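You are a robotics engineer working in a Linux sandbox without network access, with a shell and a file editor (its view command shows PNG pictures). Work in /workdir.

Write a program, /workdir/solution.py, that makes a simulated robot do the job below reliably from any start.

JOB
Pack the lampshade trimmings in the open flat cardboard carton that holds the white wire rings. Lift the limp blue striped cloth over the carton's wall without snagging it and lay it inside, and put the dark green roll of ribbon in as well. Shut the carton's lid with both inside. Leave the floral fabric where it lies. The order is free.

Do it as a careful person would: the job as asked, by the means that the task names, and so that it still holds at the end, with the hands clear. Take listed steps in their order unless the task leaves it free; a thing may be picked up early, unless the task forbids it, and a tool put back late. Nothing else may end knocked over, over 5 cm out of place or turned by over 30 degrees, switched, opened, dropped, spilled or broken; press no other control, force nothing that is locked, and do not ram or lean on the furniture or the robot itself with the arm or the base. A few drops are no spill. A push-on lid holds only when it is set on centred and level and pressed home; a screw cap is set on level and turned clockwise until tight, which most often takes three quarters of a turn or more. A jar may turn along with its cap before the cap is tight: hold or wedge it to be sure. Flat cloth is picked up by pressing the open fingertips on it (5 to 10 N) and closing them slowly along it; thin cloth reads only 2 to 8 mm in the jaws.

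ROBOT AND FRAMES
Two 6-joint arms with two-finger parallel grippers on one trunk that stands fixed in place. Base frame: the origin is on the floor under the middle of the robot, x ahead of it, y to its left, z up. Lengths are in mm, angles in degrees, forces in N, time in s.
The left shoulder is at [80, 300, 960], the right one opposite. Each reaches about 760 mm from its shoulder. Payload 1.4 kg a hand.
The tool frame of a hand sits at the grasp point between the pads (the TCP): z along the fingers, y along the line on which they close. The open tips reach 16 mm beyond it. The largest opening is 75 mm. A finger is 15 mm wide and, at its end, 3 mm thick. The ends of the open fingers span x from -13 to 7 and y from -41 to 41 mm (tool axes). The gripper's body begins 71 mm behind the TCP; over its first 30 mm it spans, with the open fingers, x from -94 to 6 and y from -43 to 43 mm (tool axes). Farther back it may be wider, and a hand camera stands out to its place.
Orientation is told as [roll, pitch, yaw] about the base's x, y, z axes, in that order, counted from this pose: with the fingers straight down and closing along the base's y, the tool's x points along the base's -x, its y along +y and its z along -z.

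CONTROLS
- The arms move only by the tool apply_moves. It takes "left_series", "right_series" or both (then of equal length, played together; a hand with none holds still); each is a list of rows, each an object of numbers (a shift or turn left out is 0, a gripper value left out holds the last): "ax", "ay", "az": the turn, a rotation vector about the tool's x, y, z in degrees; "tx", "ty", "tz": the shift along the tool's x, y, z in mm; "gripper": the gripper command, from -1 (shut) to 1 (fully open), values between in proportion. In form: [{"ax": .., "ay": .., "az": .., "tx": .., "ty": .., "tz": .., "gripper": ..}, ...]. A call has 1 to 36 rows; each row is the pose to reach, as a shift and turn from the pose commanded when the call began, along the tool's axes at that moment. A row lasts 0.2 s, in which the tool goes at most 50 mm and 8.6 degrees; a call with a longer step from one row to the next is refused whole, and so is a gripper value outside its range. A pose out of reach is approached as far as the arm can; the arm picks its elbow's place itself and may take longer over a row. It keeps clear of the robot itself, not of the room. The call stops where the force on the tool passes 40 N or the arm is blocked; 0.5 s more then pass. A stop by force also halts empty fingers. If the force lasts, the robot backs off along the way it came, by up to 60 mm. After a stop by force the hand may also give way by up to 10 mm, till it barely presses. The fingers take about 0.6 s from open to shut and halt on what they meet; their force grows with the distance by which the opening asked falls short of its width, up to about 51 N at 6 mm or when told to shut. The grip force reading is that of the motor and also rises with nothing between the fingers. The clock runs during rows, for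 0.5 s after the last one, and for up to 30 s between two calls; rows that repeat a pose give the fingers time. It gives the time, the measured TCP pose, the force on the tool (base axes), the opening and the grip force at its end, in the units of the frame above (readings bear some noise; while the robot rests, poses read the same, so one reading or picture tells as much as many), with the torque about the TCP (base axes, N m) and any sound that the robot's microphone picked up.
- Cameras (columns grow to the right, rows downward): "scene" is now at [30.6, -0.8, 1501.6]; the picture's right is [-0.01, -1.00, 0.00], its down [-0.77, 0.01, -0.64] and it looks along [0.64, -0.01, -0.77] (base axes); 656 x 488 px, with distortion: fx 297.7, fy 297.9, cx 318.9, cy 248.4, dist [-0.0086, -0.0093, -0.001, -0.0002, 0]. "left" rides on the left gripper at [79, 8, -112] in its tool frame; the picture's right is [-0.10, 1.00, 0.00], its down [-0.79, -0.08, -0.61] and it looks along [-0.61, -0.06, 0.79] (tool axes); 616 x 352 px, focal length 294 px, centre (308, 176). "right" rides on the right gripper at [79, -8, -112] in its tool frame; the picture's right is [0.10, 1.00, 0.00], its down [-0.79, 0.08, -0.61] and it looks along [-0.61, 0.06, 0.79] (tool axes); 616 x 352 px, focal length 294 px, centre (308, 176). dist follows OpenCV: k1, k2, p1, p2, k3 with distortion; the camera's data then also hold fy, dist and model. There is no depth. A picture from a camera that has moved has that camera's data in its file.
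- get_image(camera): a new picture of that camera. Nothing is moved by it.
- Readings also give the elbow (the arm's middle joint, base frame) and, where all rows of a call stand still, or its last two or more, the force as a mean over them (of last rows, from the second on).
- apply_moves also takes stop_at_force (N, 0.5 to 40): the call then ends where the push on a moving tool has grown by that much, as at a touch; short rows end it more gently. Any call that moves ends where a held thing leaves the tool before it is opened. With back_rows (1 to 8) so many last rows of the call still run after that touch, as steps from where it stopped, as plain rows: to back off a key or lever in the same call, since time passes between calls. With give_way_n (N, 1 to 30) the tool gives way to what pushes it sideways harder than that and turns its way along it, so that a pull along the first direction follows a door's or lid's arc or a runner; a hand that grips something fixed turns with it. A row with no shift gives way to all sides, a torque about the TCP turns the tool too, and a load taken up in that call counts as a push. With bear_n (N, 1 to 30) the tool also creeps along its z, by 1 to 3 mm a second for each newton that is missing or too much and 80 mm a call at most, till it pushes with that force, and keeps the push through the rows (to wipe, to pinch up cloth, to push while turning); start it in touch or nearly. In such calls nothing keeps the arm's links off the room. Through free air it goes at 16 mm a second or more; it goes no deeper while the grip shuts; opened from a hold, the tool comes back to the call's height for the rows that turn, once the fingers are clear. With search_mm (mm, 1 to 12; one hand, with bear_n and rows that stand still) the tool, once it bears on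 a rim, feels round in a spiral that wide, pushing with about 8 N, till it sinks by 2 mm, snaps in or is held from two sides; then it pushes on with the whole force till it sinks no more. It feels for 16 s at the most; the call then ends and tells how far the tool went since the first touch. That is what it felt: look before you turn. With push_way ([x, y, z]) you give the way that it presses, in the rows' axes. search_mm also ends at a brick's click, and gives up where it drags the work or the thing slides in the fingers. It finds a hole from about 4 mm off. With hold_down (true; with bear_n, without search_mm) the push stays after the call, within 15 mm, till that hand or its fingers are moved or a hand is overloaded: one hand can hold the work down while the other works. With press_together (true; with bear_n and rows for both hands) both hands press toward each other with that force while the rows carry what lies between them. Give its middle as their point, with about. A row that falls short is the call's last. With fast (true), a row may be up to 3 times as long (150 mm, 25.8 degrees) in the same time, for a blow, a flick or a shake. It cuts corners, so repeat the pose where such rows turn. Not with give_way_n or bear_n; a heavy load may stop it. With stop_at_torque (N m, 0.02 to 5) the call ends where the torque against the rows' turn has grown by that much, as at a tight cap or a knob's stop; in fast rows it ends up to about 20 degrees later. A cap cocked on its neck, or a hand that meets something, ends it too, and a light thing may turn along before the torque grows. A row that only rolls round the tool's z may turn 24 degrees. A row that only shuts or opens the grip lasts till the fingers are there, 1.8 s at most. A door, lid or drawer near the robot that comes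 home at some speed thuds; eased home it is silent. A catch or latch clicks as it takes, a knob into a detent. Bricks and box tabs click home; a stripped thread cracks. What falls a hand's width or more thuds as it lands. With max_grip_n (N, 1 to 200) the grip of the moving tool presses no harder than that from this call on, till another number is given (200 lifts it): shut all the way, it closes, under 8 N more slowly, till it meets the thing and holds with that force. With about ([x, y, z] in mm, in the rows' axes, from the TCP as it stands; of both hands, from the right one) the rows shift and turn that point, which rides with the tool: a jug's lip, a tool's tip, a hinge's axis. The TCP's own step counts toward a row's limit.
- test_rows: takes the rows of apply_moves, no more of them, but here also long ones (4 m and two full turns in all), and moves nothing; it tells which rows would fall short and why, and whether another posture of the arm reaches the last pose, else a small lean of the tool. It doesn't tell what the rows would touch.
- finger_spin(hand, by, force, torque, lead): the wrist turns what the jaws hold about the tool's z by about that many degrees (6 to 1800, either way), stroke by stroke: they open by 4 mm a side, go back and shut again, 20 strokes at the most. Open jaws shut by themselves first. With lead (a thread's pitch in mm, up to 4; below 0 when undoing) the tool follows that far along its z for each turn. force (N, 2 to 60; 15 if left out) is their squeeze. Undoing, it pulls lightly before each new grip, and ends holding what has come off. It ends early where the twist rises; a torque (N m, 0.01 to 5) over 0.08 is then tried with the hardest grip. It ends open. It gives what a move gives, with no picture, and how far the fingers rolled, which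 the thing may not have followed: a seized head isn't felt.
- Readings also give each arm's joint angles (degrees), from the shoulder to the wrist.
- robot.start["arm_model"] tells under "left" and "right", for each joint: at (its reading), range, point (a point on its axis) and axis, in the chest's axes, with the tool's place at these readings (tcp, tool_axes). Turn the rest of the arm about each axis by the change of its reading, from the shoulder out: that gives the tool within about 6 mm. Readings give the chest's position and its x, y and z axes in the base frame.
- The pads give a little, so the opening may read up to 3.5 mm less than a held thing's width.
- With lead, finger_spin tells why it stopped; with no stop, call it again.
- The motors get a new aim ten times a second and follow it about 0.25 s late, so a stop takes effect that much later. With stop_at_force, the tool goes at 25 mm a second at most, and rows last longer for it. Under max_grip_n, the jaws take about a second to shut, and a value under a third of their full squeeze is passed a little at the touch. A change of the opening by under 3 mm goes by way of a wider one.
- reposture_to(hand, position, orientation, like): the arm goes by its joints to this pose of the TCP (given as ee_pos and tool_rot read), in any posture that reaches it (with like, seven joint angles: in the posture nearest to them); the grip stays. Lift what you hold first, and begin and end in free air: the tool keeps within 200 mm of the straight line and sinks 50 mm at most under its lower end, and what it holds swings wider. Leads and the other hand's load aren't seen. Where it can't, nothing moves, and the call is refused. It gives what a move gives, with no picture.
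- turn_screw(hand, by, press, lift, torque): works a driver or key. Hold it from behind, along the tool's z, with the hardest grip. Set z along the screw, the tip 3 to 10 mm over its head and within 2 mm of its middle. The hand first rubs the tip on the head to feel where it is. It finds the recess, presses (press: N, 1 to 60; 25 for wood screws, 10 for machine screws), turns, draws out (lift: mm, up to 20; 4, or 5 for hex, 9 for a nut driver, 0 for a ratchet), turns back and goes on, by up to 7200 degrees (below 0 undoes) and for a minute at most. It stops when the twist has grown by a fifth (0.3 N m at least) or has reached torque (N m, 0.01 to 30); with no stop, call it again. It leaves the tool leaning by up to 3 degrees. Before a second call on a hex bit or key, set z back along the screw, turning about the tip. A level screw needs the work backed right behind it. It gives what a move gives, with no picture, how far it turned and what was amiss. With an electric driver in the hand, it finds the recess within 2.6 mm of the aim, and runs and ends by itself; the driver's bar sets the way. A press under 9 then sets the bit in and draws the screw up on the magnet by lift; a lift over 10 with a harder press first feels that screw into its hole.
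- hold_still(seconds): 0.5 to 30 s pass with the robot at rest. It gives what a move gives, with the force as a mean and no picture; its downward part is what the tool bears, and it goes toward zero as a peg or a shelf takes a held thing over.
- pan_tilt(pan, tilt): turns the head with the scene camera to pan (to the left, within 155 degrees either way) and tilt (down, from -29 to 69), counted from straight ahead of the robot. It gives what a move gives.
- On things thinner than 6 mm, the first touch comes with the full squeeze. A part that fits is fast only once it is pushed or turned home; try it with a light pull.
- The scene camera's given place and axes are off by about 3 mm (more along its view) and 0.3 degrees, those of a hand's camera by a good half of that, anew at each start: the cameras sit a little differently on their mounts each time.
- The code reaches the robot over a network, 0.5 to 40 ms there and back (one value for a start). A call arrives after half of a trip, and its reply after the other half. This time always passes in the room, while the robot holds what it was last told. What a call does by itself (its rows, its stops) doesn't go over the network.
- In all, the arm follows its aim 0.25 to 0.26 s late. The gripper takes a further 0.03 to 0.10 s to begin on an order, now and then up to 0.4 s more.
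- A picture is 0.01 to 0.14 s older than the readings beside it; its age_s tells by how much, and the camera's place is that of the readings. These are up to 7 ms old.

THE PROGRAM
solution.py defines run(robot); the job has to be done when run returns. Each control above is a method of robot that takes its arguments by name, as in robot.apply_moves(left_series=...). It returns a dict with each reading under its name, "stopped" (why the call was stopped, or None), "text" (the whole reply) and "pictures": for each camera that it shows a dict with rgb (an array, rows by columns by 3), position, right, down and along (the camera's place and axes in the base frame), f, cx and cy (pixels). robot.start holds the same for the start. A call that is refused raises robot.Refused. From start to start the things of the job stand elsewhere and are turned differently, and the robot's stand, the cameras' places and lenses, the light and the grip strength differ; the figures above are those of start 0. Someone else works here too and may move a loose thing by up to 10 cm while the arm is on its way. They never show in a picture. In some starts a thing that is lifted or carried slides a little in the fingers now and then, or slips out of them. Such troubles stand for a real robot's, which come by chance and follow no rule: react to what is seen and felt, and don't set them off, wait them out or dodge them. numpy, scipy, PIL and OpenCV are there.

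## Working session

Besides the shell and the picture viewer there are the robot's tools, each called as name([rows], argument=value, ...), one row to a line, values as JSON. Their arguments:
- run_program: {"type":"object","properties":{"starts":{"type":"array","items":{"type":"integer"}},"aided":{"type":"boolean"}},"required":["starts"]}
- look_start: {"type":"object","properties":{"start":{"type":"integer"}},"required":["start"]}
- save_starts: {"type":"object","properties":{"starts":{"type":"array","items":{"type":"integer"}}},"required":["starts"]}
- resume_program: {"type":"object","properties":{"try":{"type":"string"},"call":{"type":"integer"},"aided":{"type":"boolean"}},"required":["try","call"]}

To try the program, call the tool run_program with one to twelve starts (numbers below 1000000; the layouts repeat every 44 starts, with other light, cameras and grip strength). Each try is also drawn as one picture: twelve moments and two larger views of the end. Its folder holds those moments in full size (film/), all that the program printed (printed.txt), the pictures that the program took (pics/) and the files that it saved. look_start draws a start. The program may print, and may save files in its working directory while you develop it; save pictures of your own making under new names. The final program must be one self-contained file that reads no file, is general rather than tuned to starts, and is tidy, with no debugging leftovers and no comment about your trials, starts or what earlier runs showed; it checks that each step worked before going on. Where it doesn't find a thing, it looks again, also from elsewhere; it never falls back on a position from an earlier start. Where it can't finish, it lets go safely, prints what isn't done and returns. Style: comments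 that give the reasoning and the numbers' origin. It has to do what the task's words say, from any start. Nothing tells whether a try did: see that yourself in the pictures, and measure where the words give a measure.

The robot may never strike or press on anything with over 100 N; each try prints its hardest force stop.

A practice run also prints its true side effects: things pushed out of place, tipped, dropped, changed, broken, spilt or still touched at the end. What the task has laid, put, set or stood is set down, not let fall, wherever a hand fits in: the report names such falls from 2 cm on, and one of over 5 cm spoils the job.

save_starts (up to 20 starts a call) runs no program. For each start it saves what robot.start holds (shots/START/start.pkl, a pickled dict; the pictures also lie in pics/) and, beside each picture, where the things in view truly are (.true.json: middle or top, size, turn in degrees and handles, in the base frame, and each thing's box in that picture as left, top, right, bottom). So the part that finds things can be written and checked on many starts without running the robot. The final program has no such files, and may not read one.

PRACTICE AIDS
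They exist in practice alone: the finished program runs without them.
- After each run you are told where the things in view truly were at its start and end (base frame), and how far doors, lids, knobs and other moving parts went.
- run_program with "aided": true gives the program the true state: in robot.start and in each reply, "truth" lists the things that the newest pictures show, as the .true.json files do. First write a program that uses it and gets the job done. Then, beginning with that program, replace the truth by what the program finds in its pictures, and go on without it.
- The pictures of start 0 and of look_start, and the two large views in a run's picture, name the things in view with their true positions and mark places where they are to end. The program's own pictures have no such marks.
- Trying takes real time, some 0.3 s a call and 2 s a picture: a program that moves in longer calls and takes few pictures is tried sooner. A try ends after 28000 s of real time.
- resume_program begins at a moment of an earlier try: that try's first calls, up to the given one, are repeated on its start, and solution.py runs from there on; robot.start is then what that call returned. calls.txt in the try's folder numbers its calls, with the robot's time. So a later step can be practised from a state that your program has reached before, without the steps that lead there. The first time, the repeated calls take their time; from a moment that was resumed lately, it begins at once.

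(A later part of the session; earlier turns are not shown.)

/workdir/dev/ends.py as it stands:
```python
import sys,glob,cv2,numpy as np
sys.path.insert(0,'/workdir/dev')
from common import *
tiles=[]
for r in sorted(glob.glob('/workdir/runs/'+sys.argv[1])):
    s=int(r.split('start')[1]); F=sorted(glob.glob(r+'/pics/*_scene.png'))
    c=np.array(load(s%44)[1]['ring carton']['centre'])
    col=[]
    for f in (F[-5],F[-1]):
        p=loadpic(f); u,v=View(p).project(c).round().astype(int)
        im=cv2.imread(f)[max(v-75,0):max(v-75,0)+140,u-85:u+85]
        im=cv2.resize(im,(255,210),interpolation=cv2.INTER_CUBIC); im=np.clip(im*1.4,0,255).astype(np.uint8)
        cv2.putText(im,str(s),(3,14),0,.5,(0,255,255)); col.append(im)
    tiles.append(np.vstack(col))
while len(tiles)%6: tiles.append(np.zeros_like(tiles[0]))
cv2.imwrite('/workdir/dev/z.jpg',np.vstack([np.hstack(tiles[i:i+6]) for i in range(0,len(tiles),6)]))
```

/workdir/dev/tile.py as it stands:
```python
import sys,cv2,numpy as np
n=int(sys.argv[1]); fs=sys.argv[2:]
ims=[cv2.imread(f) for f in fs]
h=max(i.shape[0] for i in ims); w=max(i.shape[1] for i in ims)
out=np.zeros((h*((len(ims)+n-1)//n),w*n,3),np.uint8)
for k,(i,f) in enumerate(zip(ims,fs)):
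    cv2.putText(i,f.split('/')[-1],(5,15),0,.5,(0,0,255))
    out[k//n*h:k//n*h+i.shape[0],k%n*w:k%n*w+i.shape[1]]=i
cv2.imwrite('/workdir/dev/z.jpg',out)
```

View /workdir/dev/z.jpg

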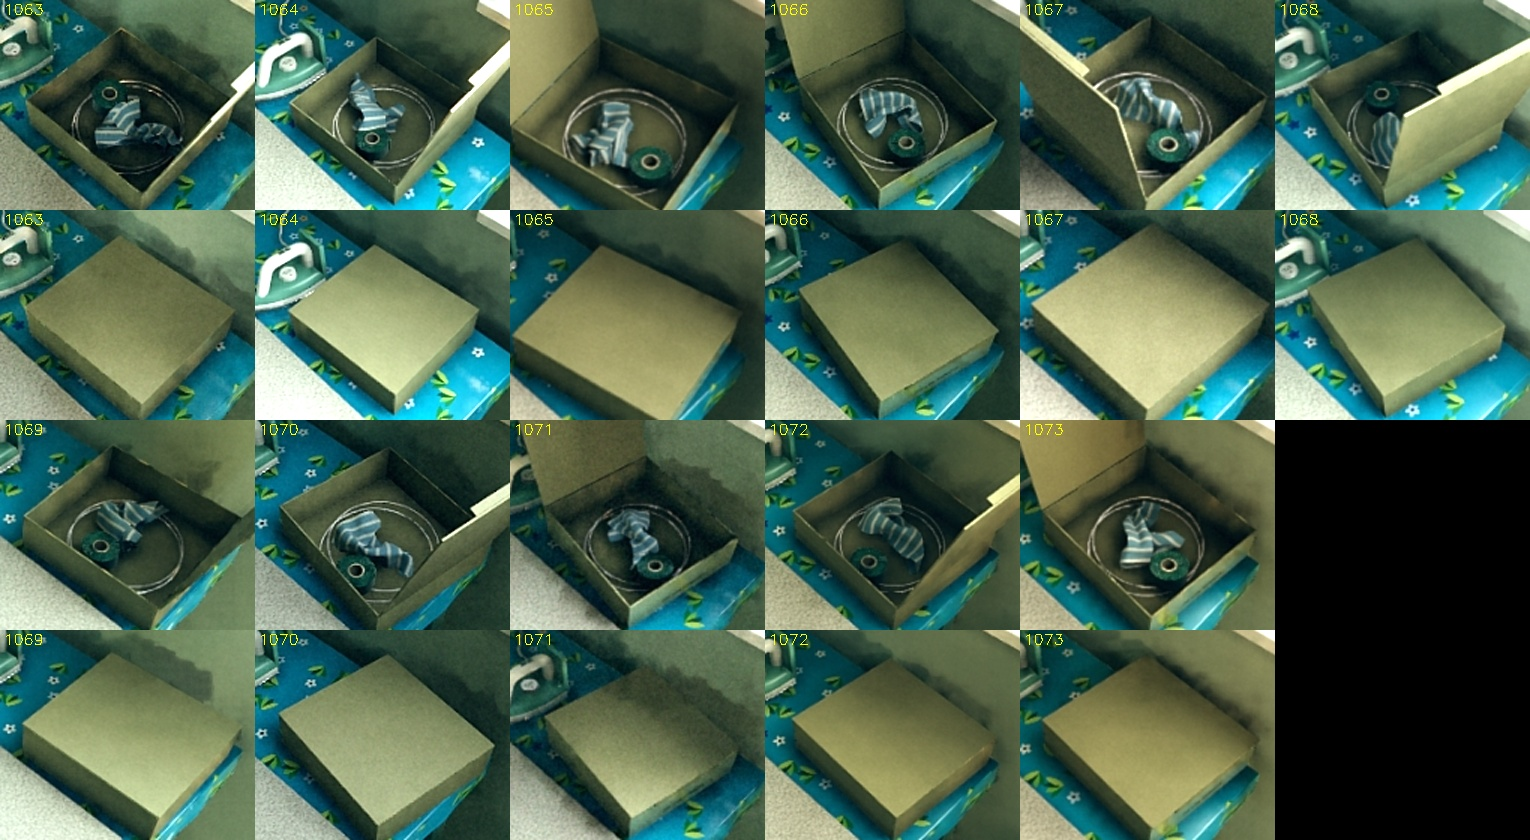

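run_program(starts=[1074,1075,1076,1077,1078,1079,1080,1081,1082,1083,1084])

```text
start 1074: the program ran to its end; ended at 191 s after 103 calls; force stops 0; side effects: none; picture: runs/043_start1074/film.png
truly, at the start (base frame, mm): ribbon roll middle [284.0, 163.0, 786.0], turned 126.0 degrees; ring carton middle [570.0, -44.0, 798.0], turned -28.0 degrees; striped rag middle [448.0, 240.0, 788.0], its own corners [[392.0, 222.0, 773.0], [399.0, 195.0, 798.0], [507.0, 151.0, 782.0], [405.0, 251.0, 782.0]], 27% lying open; ring carton lid middle [652.0, 108.0, 972.0], turned to 105.1 degrees (shut 0.0, open 120.0); wool pressing mat middle [311.0, 382.0, 766.0], turned -45.0 degrees; iron rest middle [530.0, 403.0, 779.0], turned 135.0 degrees; floral fabric piece middle [215.0, 422.0, 773.0], its own corners [[-8.0, 447.0, 772.0], [243.0, 221.0, 772.0], [416.0, 392.0, 780.0], [168.0, 617.0, 772.0]], 100% lying open; iron dial middle [734.0, 227.0, 807.0], turned to 0.0 degrees (shut 0.0, open 240.0); craft iron middle [723.0, 239.0, 817.0], turned 132.0 degrees; wire ring middle [564.0, -43.0, 765.0], turned 152.0 degrees; wire ring middle [579.0, -45.0, 768.0], turned -166.0 degrees; small spray bottle trigger middle [637.0, 649.0, 940.0], turned to -0.0 degrees (shut 0.0, open 20.0); small spray bottle middle [665.0, 636.0, 872.0], turned -25.0 degrees
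truly, at the end (base frame, mm): ribbon roll middle [491.0, -75.0, 781.0], turned 123.0 degrees; ring carton middle [546.0, -27.0, 798.0], turned -30.0 degrees; striped rag middle [552.0, -3.0, 781.0], its own corners [[515.0, -53.0, 802.0], [576.0, -69.0, 795.0], [628.0, 29.0, 765.0], [515.0, -42.0, 788.0]], 29% lying open; ring carton lid middle [544.0, -32.0, 838.0], turned to -0.0 degrees (shut 0.0, open 120.0); floral fabric piece middle [215.0, 422.0, 773.0], its own corners [[-8.0, 447.0, 772.0], [243.0, 221.0, 772.0], [416.0, 392.0, 780.0], [168.0, 617.0, 772.0]], 100% lying open; wool pressing mat middle [311.0, 382.0, 766.0], turned -45.0 degrees; iron rest middle [530.0, 403.0, 779.0], turned 135.0 degrees; small spray bottle trigger middle [637.0, 649.0, 940.0], turned to -0.0 degrees (shut 0.0, open 20.0)
truly, parts that move: ring carton lid turns from 0 (shut) to 120 (open) degrees: 105.1 at the start, -0 to 105.3 on the way, -0 at the end; iron dial turns from 0 (shut) to 240 (open) degrees: 0 at the start, 0 to 0 on the way, 0 at the end; small spray bottle trigger turns from 0 (shut) to 20 (open) degrees: -0 at the start, -0 to -0 on the way, -0 at the end
Trying again: the ribbon roll is no longer where it was
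The roll and the cloth are in the carton, and its lid is shut.

start 1075: the program ran to its end; ended at 146 s after 81 calls; force stops 0; side effects: none; picture: runs/043_start1075/film.png
truly, at the start (base frame, mm): ribbon roll middle [223.0, 120.0, 786.0], turned -108.0 degrees; ring carton middle [554.0, 9.0, 798.0], turned -51.0 degrees; striped rag middle [377.0, 240.0, 788.0], its own corners [[322.0, 222.0, 773.0], [328.0, 195.0, 798.0], [437.0, 151.0, 782.0], [334.0, 251.0, 782.0]], 27% lying open; ring carton lid middle [688.0, 118.0, 972.0], turned to 105.1 degrees (shut 0.0, open 120.0); iron rest middle [460.0, 403.0, 779.0], turned 135.0 degrees; wool pressing mat middle [240.0, 382.0, 766.0], turned -45.0 degrees; iron dial middle [663.0, 227.0, 807.0], turned to 0.0 degrees (shut 0.0, open 240.0); craft iron middle [652.0, 240.0, 817.0], turned 132.0 degrees; floral fabric piece middle [144.0, 422.0, 773.0], its own corners [[-78.0, 447.0, 772.0], [172.0, 221.0, 772.0], [345.0, 392.0, 780.0], [97.0, 617.0, 772.0]], 100% lying open; wire ring middle [548.0, 12.0, 765.0], turned 129.0 degrees; wire ring middle [562.0, 4.0, 768.0], turned 171.0 degrees; small spray bottle middle [594.0, 636.0, 872.0], turned -25.0 degrees
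truly, at the end (base frame, mm): ribbon roll middle [531.0, -51.0, 777.0], turned 17.0 degrees; ring carton middle [554.0, 8.0, 798.0], turned -51.0 degrees; striped rag middle [559.0, 35.0, 785.0], its own corners [[535.0, 42.0, 764.0], [558.0, -36.0, 802.0], [655.0, 49.0, 776.0], [524.0, 1.0, 784.0]], 24% lying open; ring carton lid middle [550.0, 5.0, 838.0], turned to -0.0 degrees (shut 0.0, open 120.0); wool pressing mat middle [240.0, 382.0, 766.0], turned -45.0 degrees; floral fabric piece middle [144.0, 422.0, 773.0], its own corners [[-78.0, 447.0, 772.0], [172.0, 221.0, 772.0], [345.0, 392.0, 780.0], [97.0, 617.0, 772.0]], 100% lying open; iron rest middle [460.0, 403.0, 779.0], turned 135.0 degrees; small spray bottle trigger middle [566.0, 649.0, 940.0], turned to -0.0 degrees (shut 0.0, open 20.0); small spray bottle middle [594.0, 636.0, 872.0], turned -25.0 degrees
truly, parts that move: ring carton lid turns from 0 (shut) to 120 (open) degrees: 105.1 at the start, -0 to 105.2 on the way, -0 at the end; iron dial turns from 0 (shut) to 240 (open) degrees: 0 at the start, 0 to 0 on the way, 0 at the end; small spray bottle trigger turns from 0 (shut) to 20 (open) degrees: -0 at the start, -0 to -0 on the way, -0 at the end
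The roll and the cloth are in the carton, and its lid is shut.

start 1076: the program ran to its end; ended at 156 s after 82 calls; force stops 0; side effects: none; picture: runs/043_start1076/film.png
truly, at the start (base frame, mm): ribbon roll middle [408.0, -19.0, 786.0], turned 136.0 degrees; ring carton middle [628.0, -222.0, 798.0], turned -46.0 degrees; striped rag middle [554.0, 63.0, 788.0], its own corners [[498.0, 45.0, 773.0], [505.0, 19.0, 798.0], [613.0, -26.0, 782.0], [511.0, 75.0, 782.0]], 27% lying open; ring carton lid middle [753.0, -103.0, 972.0], turned to 105.1 degrees (shut 0.0, open 120.0); floral fabric piece middle [321.0, 246.0, 773.0], its own corners [[98.0, 270.0, 772.0], [349.0, 44.0, 772.0], [522.0, 215.0, 780.0], [274.0, 440.0, 772.0]], 100% lying open; wool pressing mat middle [417.0, 205.0, 766.0], turned -45.0 degrees; wire ring middle [622.0, -219.0, 765.0], turned 133.0 degrees; iron rest middle [636.0, 226.0, 779.0], turned 135.0 degrees; wire ring middle [636.0, -226.0, 768.0], turned 175.0 degrees; small spray bottle trigger middle [743.0, 473.0, 940.0], turned to -0.0 degrees (shut 0.0, open 20.0); small spray bottle middle [771.0, 460.0, 872.0], turned -25.0 degrees
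truly, at the end (base frame, mm): ring carton middle [628.0, -222.0, 798.0], turned -46.0 degrees; striped rag middle [632.0, -216.0, 782.0], its own corners [[620.0, -196.0, 764.0], [571.0, -253.0, 814.0], [681.0, -232.0, 764.0], [573.0, -213.0, 794.0]], 24% lying open; ring carton lid middle [624.0, -226.0, 840.0], turned to 0.5 degrees (shut 0.0, open 120.0); floral fabric piece middle [321.0, 246.0, 773.0], its own corners [[98.0, 270.0, 772.0], [349.0, 44.0, 772.0], [522.0, 215.0, 780.0], [274.0, 440.0, 772.0]], 100% lying open; spare glue bottle middle [11.0, 576.0, 818.0], turned -67.0 degrees; wool pressing mat middle [417.0, 205.0, 766.0], turned -45.0 degrees; pin tin middle [-62.0, 600.0, 814.0], turned -60.0 degrees
truly, parts that move: ring carton lid turns from 0 (shut) to 120 (open) degrees: 105.1 at the start, 0.5 to 105.2 on the way, 0.5 at the end; small spray bottle trigger turns from 0 (shut) to 20 (open) degrees: -0 at the start, -0 to -0 on the way, -0 at the end; iron dial turns from 0 (shut) to 240 (open) degrees: 0 at the start, 0 to 0 on the way, 0 at the end
The roll and the cloth are in the carton, and its lid is shut.

start 1077: the program ran to its end; ended at 144 s after 81 calls; force stops 0; side effects: none; picture: runs/043_start1077/film.png
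truly, at the start (base frame, mm): ribbon roll middle [240.0, 157.0, 786.0], turned -122.0 degrees; ring carton middle [481.0, -14.0, 798.0], turned -45.0 degrees; striped rag middle [377.0, 240.0, 788.0], its own corners [[322.0, 222.0, 773.0], [328.0, 196.0, 798.0], [437.0, 151.0, 782.0], [334.0, 251.0, 782.0]], 27% lying open; ring carton lid middle [603.0, 108.0, 972.0], turned to 105.0 degrees (shut 0.0, open 120.0); iron rest middle [460.0, 403.0, 779.0], turned 135.0 degrees; wool pressing mat middle [240.0, 382.0, 766.0], turned -45.0 degrees; iron dial middle [663.0, 227.0, 807.0], turned to 0.0 degrees (shut 0.0, open 240.0); craft iron middle [652.0, 239.0, 817.0], turned 132.0 degrees; floral fabric piece middle [144.0, 422.0, 773.0], its own corners [[-78.0, 447.0, 772.0], [172.0, 221.0, 772.0], [345.0, 392.0, 780.0], [97.0, 617.0, 772.0]], 100% lying open; wire ring middle [475.0, -12.0, 765.0], turned 135.0 degrees; wire ring middle [486.0, -17.0, 768.0], turned 175.0 degrees; small spray bottle middle [594.0, 636.0, 872.0], turned -25.0 degrees
truly, at the end (base frame, mm): ribbon roll middle [422.0, 18.0, 780.0], turned -117.0 degrees; ring carton middle [481.0, -14.0, 798.0], turned -45.0 degrees; striped rag middle [507.0, 6.0, 786.0], its own corners [[513.0, 47.0, 764.0], [433.0, 0.0, 797.0], [532.0, -72.0, 766.0], [442.0, 13.0, 806.0]], 28% lying open; ring carton lid middle [477.0, -18.0, 838.0], turned to -0.0 degrees (shut 0.0, open 120.0); wool pressing mat middle [240.0, 382.0, 766.0], turned -45.0 degrees; floral fabric piece middle [144.0, 422.0, 773.0], its own corners [[-78.0, 447.0, 772.0], [172.0, 221.0, 772.0], [345.0, 392.0, 780.0], [97.0, 617.0, 772.0]], 100% lying open; iron rest middle [460.0, 403.0, 779.0], turned 135.0 degrees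; small spray bottle trigger middle [566.0, 649.0, 940.0], turned to -0.0 degrees (shut 0.0, open 20.0); small spray bottle middle [594.0, 636.0, 872.0], turned -25.0 degrees; wire ring middle [475.0, -12.0, 765.0], turned 135.0 degrees; wire ring middle [486.0, -16.0, 769.0], turned 175.0 degrees
truly, parts that move: ring carton lid turns from 0 (shut) to 120 (open) degrees: 105 at the start, -0 to 105.1 on the way, -0 at the end; iron dial turns from 0 (shut) to 240 (open) degrees: 0 at the start, 0 to 0 on the way, 0 at the end; small spray bottle trigger turns from 0 (shut) to 20 (open) degrees: -0 at the start, -0 to -0 on the way, -0 at the end
The roll and the cloth are in the carton, and its lid is shut.

start 1078: the program ran to its end; ended at 172 s after 93 calls; force stops 0; side effects: none; picture: runs/043_start1078/film.png
truly, at the start (base frame, mm): ribbon roll middle [301.0, 54.0, 786.0], turned 101.0 degrees; ring carton middle [552.0, -85.0, 798.0], turned -45.0 degrees; striped rag middle [448.0, 169.0, 788.0], its own corners [[392.0, 151.0, 773.0], [399.0, 125.0, 798.0], [507.0, 81.0, 782.0], [405.0, 181.0, 782.0]], 27% lying open; ring carton lid middle [674.0, 37.0, 972.0], turned to 105.0 degrees (shut 0.0, open 120.0); wool pressing mat middle [311.0, 311.0, 766.0], turned -45.0 degrees; iron rest middle [530.0, 332.0, 779.0], turned 135.0 degrees; floral fabric piece middle [215.0, 352.0, 773.0], its own corners [[-8.0, 376.0, 772.0], [243.0, 150.0, 772.0], [416.0, 321.0, 780.0], [168.0, 546.0, 772.0]], 100% lying open; wire ring middle [546.0, -82.0, 765.0], turned 135.0 degrees; wire ring middle [557.0, -87.0, 768.0], turned 175.0 degrees; iron dial middle [734.0, 157.0, 807.0], turned to 0.0 degrees (shut 0.0, open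 240.0); small spray bottle middle [665.0, 566.0, 872.0], turned -25.0 degrees; craft iron middle [723.0, 169.0, 817.0], turned 132.0 degrees
truly, at the end (base frame, mm): ribbon roll middle [481.0, -115.0, 782.0], turned 50.0 degrees; ring carton middle [552.0, -85.0, 798.0], turned -45.0 degrees; striped rag middle [572.0, -65.0, 780.0], its own corners [[632.0, -53.0, 764.0], [532.0, -7.0, 764.0], [510.0, -52.0, 764.0], [556.0, -11.0, 765.0]], 27% lying open; ring carton lid middle [548.0, -89.0, 839.0], turned to 0.3 degrees (shut 0.0, open 120.0); floral fabric piece middle [215.0, 352.0, 773.0], its own corners [[-8.0, 376.0, 772.0], [243.0, 150.0, 772.0], [416.0, 321.0, 780.0], [168.0, 546.0, 772.0]], 100% lying open; wool pressing mat middle [311.0, 311.0, 766.0], turned -45.0 degrees; iron rest middle [530.0, 332.0, 779.0], turned 135.0 degrees; stiffener bottle middle [-37.0, 659.0, 844.0], turned -70.0 degrees; small spray bottle trigger middle [637.0, 579.0, 940.0], turned to -0.0 degrees (shut 0.0, open 20.0); wire ring middle [546.0, -82.0, 765.0], turned 135.0 degrees; wire ring middle [557.0, -87.0, 768.0], turned 175.0 degrees; small spray bottle middle [665.0, 566.0, 872.0], turned -25.0 degrees
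truly, parts that move: ring carton lid turns from 0 (shut) to 120 (open) degrees: 105 at the start, 0.3 to 105.1 on the way, 0.3 at the end; iron dial turns from 0 (shut) to 240 (open) degrees: 0 at the start, 0 to 0 on the way, 0 at the end; small spray bottle trigger turns from 0 (shut) to 20 (open) degrees: -0 at the start, -0 to -0 on the way, -0 at the end
Trying again: the ribbon roll is no longer where it was
The roll and the cloth are in the carton, and its lid is shut.

start 1079: the program ran to its end; ended at 149 s after 80 calls; force stops 0; side effects: none; picture: runs/043_start1079/film.png
truly, at the start (base frame, mm): ribbon roll middle [288.0, 85.0, 786.0], turned 165.0 degrees; ring carton middle [580.0, -74.0, 798.0], turned 128.0 degrees; striped rag middle [448.0, 169.0, 788.0], its own corners [[392.0, 151.0, 773.0], [399.0, 125.0, 798.0], [507.0, 81.0, 782.0], [405.0, 181.0, 782.0]], 27% lying open; ring carton lid middle [443.0, -179.0, 972.0], turned to 105.1 degrees (shut 0.0, open 120.0); wool pressing mat middle [311.0, 311.0, 766.0], turned -45.0 degrees; iron rest middle [530.0, 332.0, 779.0], turned 135.0 degrees; floral fabric piece middle [215.0, 352.0, 773.0], its own corners [[-8.0, 376.0, 772.0], [243.0, 150.0, 772.0], [416.0, 321.0, 780.0], [168.0, 546.0, 772.0]], 100% lying open; wire ring middle [572.0, -69.0, 768.0], turned -10.0 degrees; iron dial middle [734.0, 156.0, 807.0], turned to 0.0 degrees (shut 0.0, open 240.0); wire ring middle [585.0, -77.0, 765.0], turned -52.0 degrees; small spray bottle middle [665.0, 566.0, 872.0], turned -25.0 degrees; craft iron middle [723.0, 169.0, 817.0], turned 132.0 degrees
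truly, at the end (base frame, mm): ring carton middle [588.0, -68.0, 798.0], turned 128.0 degrees; striped rag middle [614.0, -58.0, 785.0], its own corners [[668.0, -44.0, 764.0], [623.0, -1.0, 764.0], [566.0, -59.0, 764.0], [600.0, -1.0, 764.0]], 21% lying open; ring carton lid middle [592.0, -65.0, 838.0], turned to -0.0 degrees (shut 0.0, open 120.0); floral fabric piece middle [215.0, 352.0, 773.0], its own corners [[-8.0, 376.0, 772.0], [243.0, 150.0, 772.0], [416.0, 321.0, 780.0], [168.0, 546.0, 772.0]], 100% lying open; wool pressing mat middle [311.0, 311.0, 766.0], turned -45.0 degrees; iron rest middle [530.0, 332.0, 779.0], turned 135.0 degrees; small spray bottle trigger middle [637.0, 579.0, 940.0], turned to -0.0 degrees (shut 0.0, open 20.0)
truly, parts that move: ring carton lid turns from 0 (shut) to 120 (open) degrees: 105.1 at the start, -0 to 105.1 on the way, -0 at the end; iron dial turns from 0 (shut) to 240 (open) degrees: 0 at the start, 0 to 0 on the way, 0 at the end; small spray bottle trigger turns from 0 (shut) to 20 (open) degrees: -0 at the start, -0 to -0 on the way, -0 at the end
The roll and the cloth are in the carton, and its lid is shut.

start 1080: the program ran to its end; ended at 145 s after 79 calls; force stops 0; side effects: none; picture: runs/043_start1080/film.png
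truly, at the start (base frame, mm): ribbon roll middle [305.0, 152.0, 786.0], turned 160.0 degrees; ring carton middle [557.0, 35.0, 798.0], turned -35.0 degrees; striped rag middle [413.0, 275.0, 788.0], its own corners [[357.0, 257.0, 773.0], [364.0, 231.0, 798.0], [472.0, 187.0, 782.0], [369.0, 287.0, 782.0]], 27% lying open; ring carton lid middle [656.0, 177.0, 972.0], turned to 105.1 degrees (shut 0.0, open 120.0); iron rest middle [495.0, 439.0, 779.0], turned 135.0 degrees; wool pressing mat middle [276.0, 417.0, 766.0], turned -45.0 degrees; floral fabric piece middle [180.0, 458.0, 773.0], its own corners [[-43.0, 482.0, 772.0], [207.0, 257.0, 772.0], [381.0, 427.0, 780.0], [133.0, 652.0, 772.0]], 100% lying open; craft iron middle [688.0, 275.0, 817.0], turned 132.0 degrees; wire ring middle [551.0, 37.0, 765.0], turned 145.0 degrees; wire ring middle [566.0, 33.0, 768.0], turned -173.0 degrees; small spray bottle middle [629.0, 672.0, 872.0], turned -25.0 degrees
truly, at the end (base frame, mm): ribbon roll middle [498.0, 54.0, 780.0], turned 166.0 degrees; ring carton middle [557.0, 35.0, 798.0], turned -35.0 degrees; striped rag middle [582.0, 52.0, 782.0], its own corners [[563.0, 62.0, 764.0], [603.0, -6.0, 767.0], [663.0, 43.0, 764.0], [552.0, 21.0, 786.0]], 25% lying open; ring carton lid middle [554.0, 31.0, 838.0], turned to -0.0 degrees (shut 0.0, open 120.0); wool pressing mat middle [276.0, 417.0, 766.0], turned -45.0 degrees; floral fabric piece middle [180.0, 458.0, 773.0], its own corners [[-43.0, 482.0, 772.0], [208.0, 257.0, 772.0], [381.0, 427.0, 780.0], [132.0, 652.0, 772.0]], 100% lying open; iron rest middle [495.0, 439.0, 779.0], turned 135.0 degrees; small spray bottle trigger middle [602.0, 685.0, 940.0], turned to -0.0 degrees (shut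 0.0, open 20.0)
truly, parts that move: ring carton lid turns from 0 (shut) to 120 (open) degrees: 105.1 at the start, -0 to 105.2 on the way, -0 at the end; small spray bottle trigger turns from 0 (shut) to 20 (open) degrees: -0 at the start, -0 to -0 on the way, -0 at the end; iron dial turns from 0 (shut) to 240 (open) degrees: 0 at the start, 0 to 0 on the way, 0 at the end
The roll and the cloth are in the carton, and its lid is shut.

start 1081: the program ran to its end; ended at 180 s after 101 calls; force stops 0; side effects: none; picture: runs/043_start1081/film.png
truly, at the start (base frame, mm): ribbon roll middle [325.0, 120.0, 786.0], turned 64.0 degrees; ring carton middle [562.0, -108.0, 798.0], turned -58.0 degrees; striped rag middle [483.0, 204.0, 788.0], its own corners [[428.0, 187.0, 773.0], [434.0, 160.0, 798.0], [543.0, 116.0, 782.0], [440.0, 216.0, 782.0]], 27% lying open; ring carton lid middle [708.0, -16.0, 972.0], turned to 105.1 degrees (shut 0.0, open 120.0); wool pressing mat middle [346.0, 347.0, 766.0], turned -45.0 degrees; floral fabric piece middle [250.0, 387.0, 773.0], its own corners [[28.0, 411.0, 772.0], [278.0, 186.0, 772.0], [451.0, 357.0, 780.0], [203.0, 581.0, 772.0]], 100% lying open; iron rest middle [566.0, 368.0, 779.0], turned 135.0 degrees; wire ring middle [570.0, -114.0, 768.0], turned 164.0 degrees; wire ring middle [557.0, -104.0, 765.0], turned 122.0 degrees; iron dial middle [769.0, 192.0, 807.0], turned to 0.0 degrees (shut 0.0, open 240.0); craft iron middle [758.0, 204.0, 817.0], turned 132.0 degrees; small spray bottle trigger middle [672.0, 614.0, 940.0], turned to -0.0 degrees (shut 0.0, open 20.0); small spray bottle middle [700.0, 601.0, 872.0], turned -25.0 degrees
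truly, at the end (base frame, mm): ring carton middle [550.0, -91.0, 798.0], turned -57.0 degrees; striped rag middle [578.0, -53.0, 784.0], its own corners [[622.0, -45.0, 764.0], [541.0, -2.0, 764.0], [577.0, -166.0, 767.0], [529.0, 0.0, 764.0]], 25% lying open; ring carton lid middle [546.0, -94.0, 838.0], turned to -0.0 degrees (shut 0.0, open 120.0); floral fabric piece middle [250.0, 387.0, 773.0], its own corners [[28.0, 411.0, 772.0], [278.0, 186.0, 772.0], [451.0, 357.0, 780.0], [203.0, 581.0, 772.0]], 100% lying open; wool pressing mat middle [346.0, 347.0, 766.0], turned -45.0 degrees; iron rest middle [566.0, 368.0, 779.0], turned 135.0 degrees; stiffener bottle middle [-1.0, 694.0, 844.0], turned -70.0 degrees; wire ring middle [546.0, -88.0, 765.0], turned 123.0 degrees; wire ring middle [558.0, -97.0, 768.0], turned 165.0 degrees
truly, parts that move: ring carton lid turns from 0 (shut) to 120 (open) degrees: 105.1 at the start, -0 to 106 on the way, -0 at the end; iron dial turns from 0 (shut) to 240 (open) degrees: 0 at the start, 0 to 0 on the way, 0 at the end; small spray bottle trigger turns from 0 (shut) to 20 (open) degrees: -0 at the start, -0 to -0 on the way, -0 at the end
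The roll and the cloth are in the carton, and its lid is shut.

start 1082: the program ran to its end; ended at 149 s after 78 calls; force stops 0; side effects: none; picture: runs/043_start1082/film.png
truly, at the start (base frame, mm): ribbon roll middle [343.0, 36.0, 786.0], turned -61.0 degrees; ring carton middle [595.0, -25.0, 798.0], turned 130.0 degrees; striped rag middle [413.0, 204.0, 788.0], its own corners [[357.0, 187.0, 773.0], [364.0, 160.0, 798.0], [472.0, 116.0, 782.0], [369.0, 216.0, 782.0]], 27% lying open; ring carton lid middle [462.0, -135.0, 972.0], turned to 105.1 degrees (shut 0.0, open 120.0); iron rest middle [495.0, 368.0, 779.0], turned 135.0 degrees; wool pressing mat middle [276.0, 347.0, 766.0], turned -45.0 degrees; floral fabric piece middle [180.0, 387.0, 773.0], its own corners [[-43.0, 411.0, 772.0], [207.0, 186.0, 772.0], [381.0, 357.0, 780.0], [133.0, 581.0, 772.0]], 100% lying open; iron dial middle [700.0, 191.0, 807.0], turned to 0.0 degrees (shut 0.0, open 240.0); craft iron middle [689.0, 203.0, 817.0], turned 132.0 degrees; small spray bottle middle [629.0, 601.0, 872.0], turned -25.0 degrees; wire ring middle [587.0, -20.0, 768.0], turned -9.0 degrees; wire ring middle [600.0, -28.0, 765.0], turned -51.0 degrees
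truly, at the end (base frame, mm): ring carton middle [595.0, -25.0, 798.0], turned 130.0 degrees; striped rag middle [624.0, -16.0, 782.0], its own corners [[687.0, 40.0, 775.0], [607.0, 17.0, 764.0], [530.0, -27.0, 768.0], [629.0, 31.0, 768.0]], 26% lying open; ring carton lid middle [599.0, -21.0, 838.0], turned to -0.0 degrees (shut 0.0, open 120.0); floral fabric piece middle [180.0, 387.0, 773.0], its own corners [[-43.0, 411.0, 772.0], [208.0, 186.0, 772.0], [381.0, 357.0, 780.0], [133.0, 581.0, 772.0]], 100% lying open; wool pressing mat middle [276.0, 347.0, 766.0], turned -45.0 degrees; iron rest middle [495.0, 368.0, 779.0], turned 135.0 degrees; small spray bottle trigger middle [602.0, 614.0, 940.0], turned to -0.0 degrees (shut 0.0, open 20.0); small spray bottle middle [629.0, 601.0, 872.0], turned -25.0 degrees; stiffener bottle middle [-72.0, 694.0, 844.0], turned -70.0 degrees
truly, parts that move: ring carton lid turns from 0 (shut) to 120 (open) degrees: 105.1 at the start, -0 to 105.1 on the way, -0 at the end; iron dial turns from 0 (shut) to 240 (open) degrees: 0 at the start, 0 to 0 on the way, 0 at the end; small spray bottle trigger turns from 0 (shut) to 20 (open) degrees: -0 at the start, -0 to -0 on the way, -0 at the end
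The roll and the cloth are in the carton, and its lid is shut.

start 1083: the program ran to its end; ended at 157 s after 85 calls; force stops 0; side effects: none; picture: runs/043_start1083/film.png
truly, at the start (base frame, mm): ribbon roll middle [235.0, 106.0, 786.0], turned 28.0 degrees; ring carton middle [552.0, -57.0, 798.0], turned 29.0 degrees; striped rag middle [413.0, 204.0, 788.0], its own corners [[357.0, 187.0, 773.0], [364.0, 160.0, 798.0], [472.0, 116.0, 782.0], [369.0, 216.0, 782.0]], 27% lying open; ring carton lid middle [469.0, 94.0, 972.0], turned to 105.1 degrees (shut 0.0, open 120.0); iron rest middle [495.0, 368.0, 779.0], turned 135.0 degrees; wool pressing mat middle [276.0, 347.0, 766.0], turned -45.0 degrees; floral fabric piece middle [180.0, 387.0, 773.0], its own corners [[-43.0, 411.0, 772.0], [207.0, 186.0, 772.0], [381.0, 357.0, 780.0], [133.0, 581.0, 772.0]], 100% lying open; iron dial middle [699.0, 192.0, 807.0], turned to 0.0 degrees (shut 0.0, open 240.0); craft iron middle [688.0, 204.0, 817.0], turned 132.0 degrees; wire ring middle [548.0, -62.0, 765.0], turned -151.0 degrees; wire ring middle [558.0, -50.0, 768.0], turned -109.0 degrees; small spray bottle middle [629.0, 601.0, 872.0], turned -25.0 degrees
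truly, at the end (base frame, mm): ring carton middle [554.0, -57.0, 798.0], turned 29.0 degrees; striped rag middle [562.0, -81.0, 787.0], its own corners [[575.0, -60.0, 764.0], [510.0, -104.0, 764.0], [597.0, -143.0, 773.0], [522.0, -67.0, 764.0]], 19% lying open; ring carton lid middle [557.0, -62.0, 838.0], turned to -0.0 degrees (shut 0.0, open 120.0); floral fabric piece middle [180.0, 387.0, 773.0], its own corners [[-43.0, 411.0, 772.0], [207.0, 186.0, 772.0], [381.0, 357.0, 780.0], [133.0, 581.0, 772.0]], 100% lying open; wool pressing mat middle [276.0, 347.0, 766.0], turned -45.0 degrees; iron rest middle [495.0, 368.0, 779.0], turned 135.0 degrees; small spray bottle trigger middle [602.0, 614.0, 940.0], turned to -0.0 degrees (shut 0.0, open 20.0); small spray bottle middle [629.0, 601.0, 872.0], turned -25.0 degrees
truly, parts that move: ring carton lid turns from 0 (shut) to 120 (open) degrees: 105.1 at the start, -0 to 105.1 on the way, -0 at the end; iron dial turns from 0 (shut) to 240 (open) degrees: 0 at the start, 0 to 0 on the way, 0 at the end; small spray bottle trigger turns from 0 (shut) to 20 (open) degrees: -0 at the start, -0 to -0 on the way, -0 at the end
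The roll and the cloth are in the carton, and its lid is shut.

start 1084: the program ran to its end; ended at 233 s after 118 calls; force stops 0; side effects: none; picture: runs/043_start1084/film.png
truly, at the start (base frame, mm): ribbon roll middle [423.0, 62.0, 786.0], turned -144.0 degrees; ring carton middle [675.0, -87.0, 798.0], turned 58.0 degrees; striped rag middle [554.0, 204.0, 788.0], its own corners [[498.0, 187.0, 773.0], [505.0, 160.0, 798.0], [614.0, 116.0, 782.0], [511.0, 216.0, 782.0]], 27% lying open; ring carton lid middle [530.0, 6.0, 972.0], turned to 105.1 degrees (shut 0.0, open 120.0); wool pressing mat middle [417.0, 347.0, 766.0], turned -45.0 degrees; floral fabric piece middle [321.0, 387.0, 773.0], its own corners [[98.0, 411.0, 772.0], [349.0, 186.0, 772.0], [522.0, 357.0, 780.0], [274.0, 581.0, 772.0]], 100% lying open; iron rest middle [636.0, 368.0, 779.0], turned 135.0 degrees; wire ring middle [674.0, -93.0, 765.0], turned -123.0 degrees; wire ring middle [677.0, -78.0, 768.0], turned -81.0 degrees
truly, at the end (base frame, mm): ring carton middle [675.0, -87.0, 798.0], turned 57.0 degrees; striped rag middle [721.0, -96.0, 781.0], its own corners [[695.0, -99.0, 764.0], [726.0, -168.0, 771.0], [698.0, -31.0, 774.0], [704.0, -158.0, 780.0]], 22% lying open; ring carton lid middle [679.0, -89.0, 838.0], turned to -0.0 degrees (shut 0.0, open 120.0); floral fabric piece middle [321.0, 387.0, 773.0], its own corners [[99.0, 411.0, 772.0], [349.0, 186.0, 772.0], [522.0, 357.0, 780.0], [274.0, 581.0, 772.0]], 100% lying open; wool pressing mat middle [417.0, 347.0, 766.0], turned -45.0 degrees; iron rest middle [636.0, 368.0, 779.0], turned 135.0 degrees
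truly, parts that move: ring carton lid turns from 0 (shut) to 120 (open) degrees: 105.1 at the start, -0 to 105.1 on the way, -0 at the end; iron dial turns from 0 (shut) to 240 (open) degrees: 0 at the start, 0 to 0 on the way, 0 at the end; small spray bottle trigger turns from 0 (shut) to 20 (open) degrees: -0 at the start, -0 to -0 on the way, -0 at the end
The roll and the cloth are in the carton, and its lid is shut.
```

```bash
cd /workdir && md5sum solution.py && python3 dev/ends.py '043*'
```

```text
77d3ec2ea7c374181c0618e1a10f588e  solution.py
```

View /workdir/dev/z.jpg

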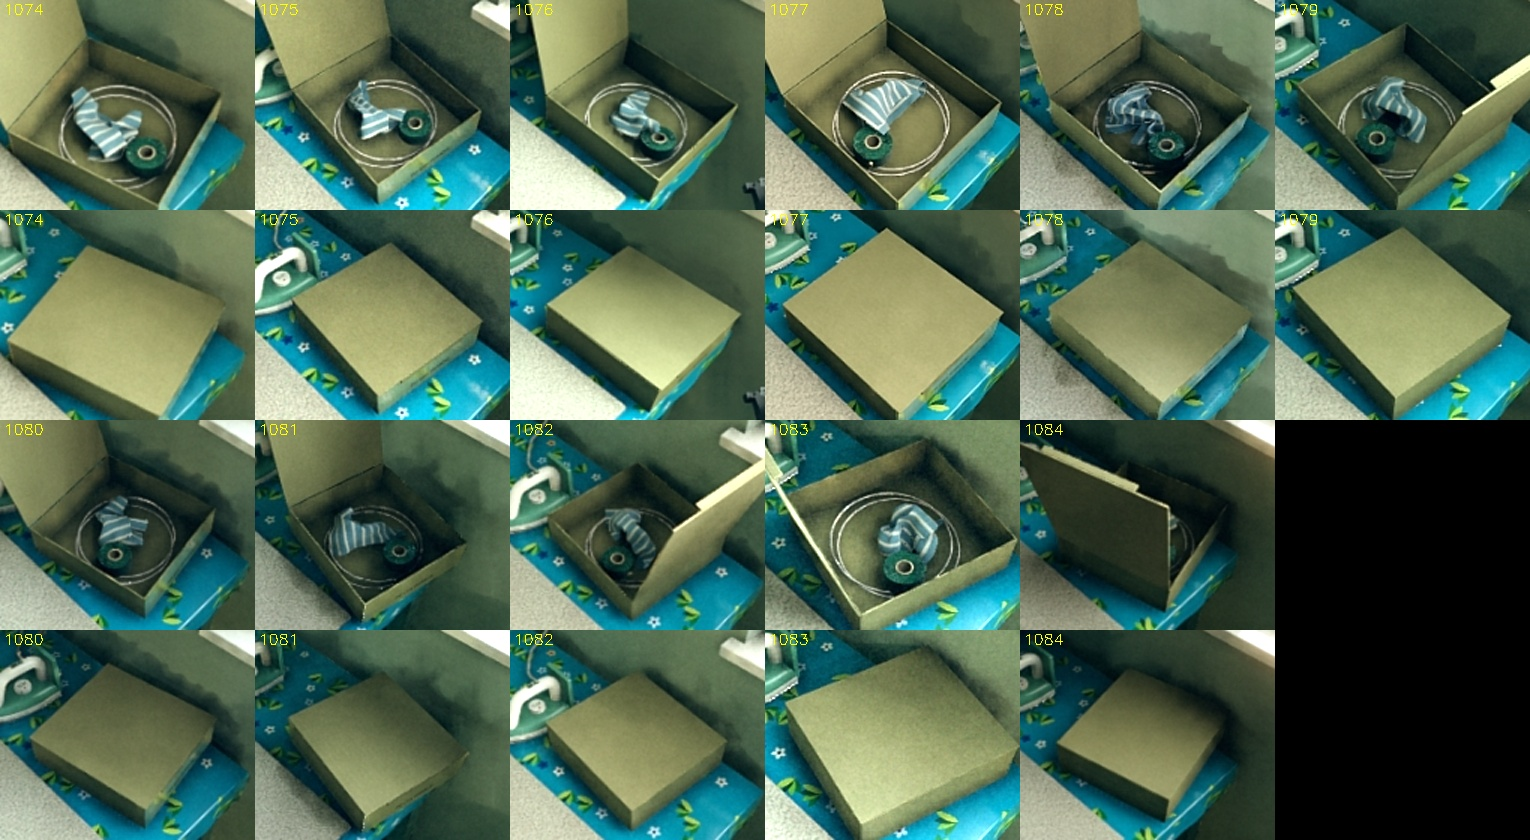

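```bash
cd /workdir && python3 dev/tile.py 1 $(ls runs/043_start1084/pics/*t.png | tail -1)
```

```text
(no output)
```

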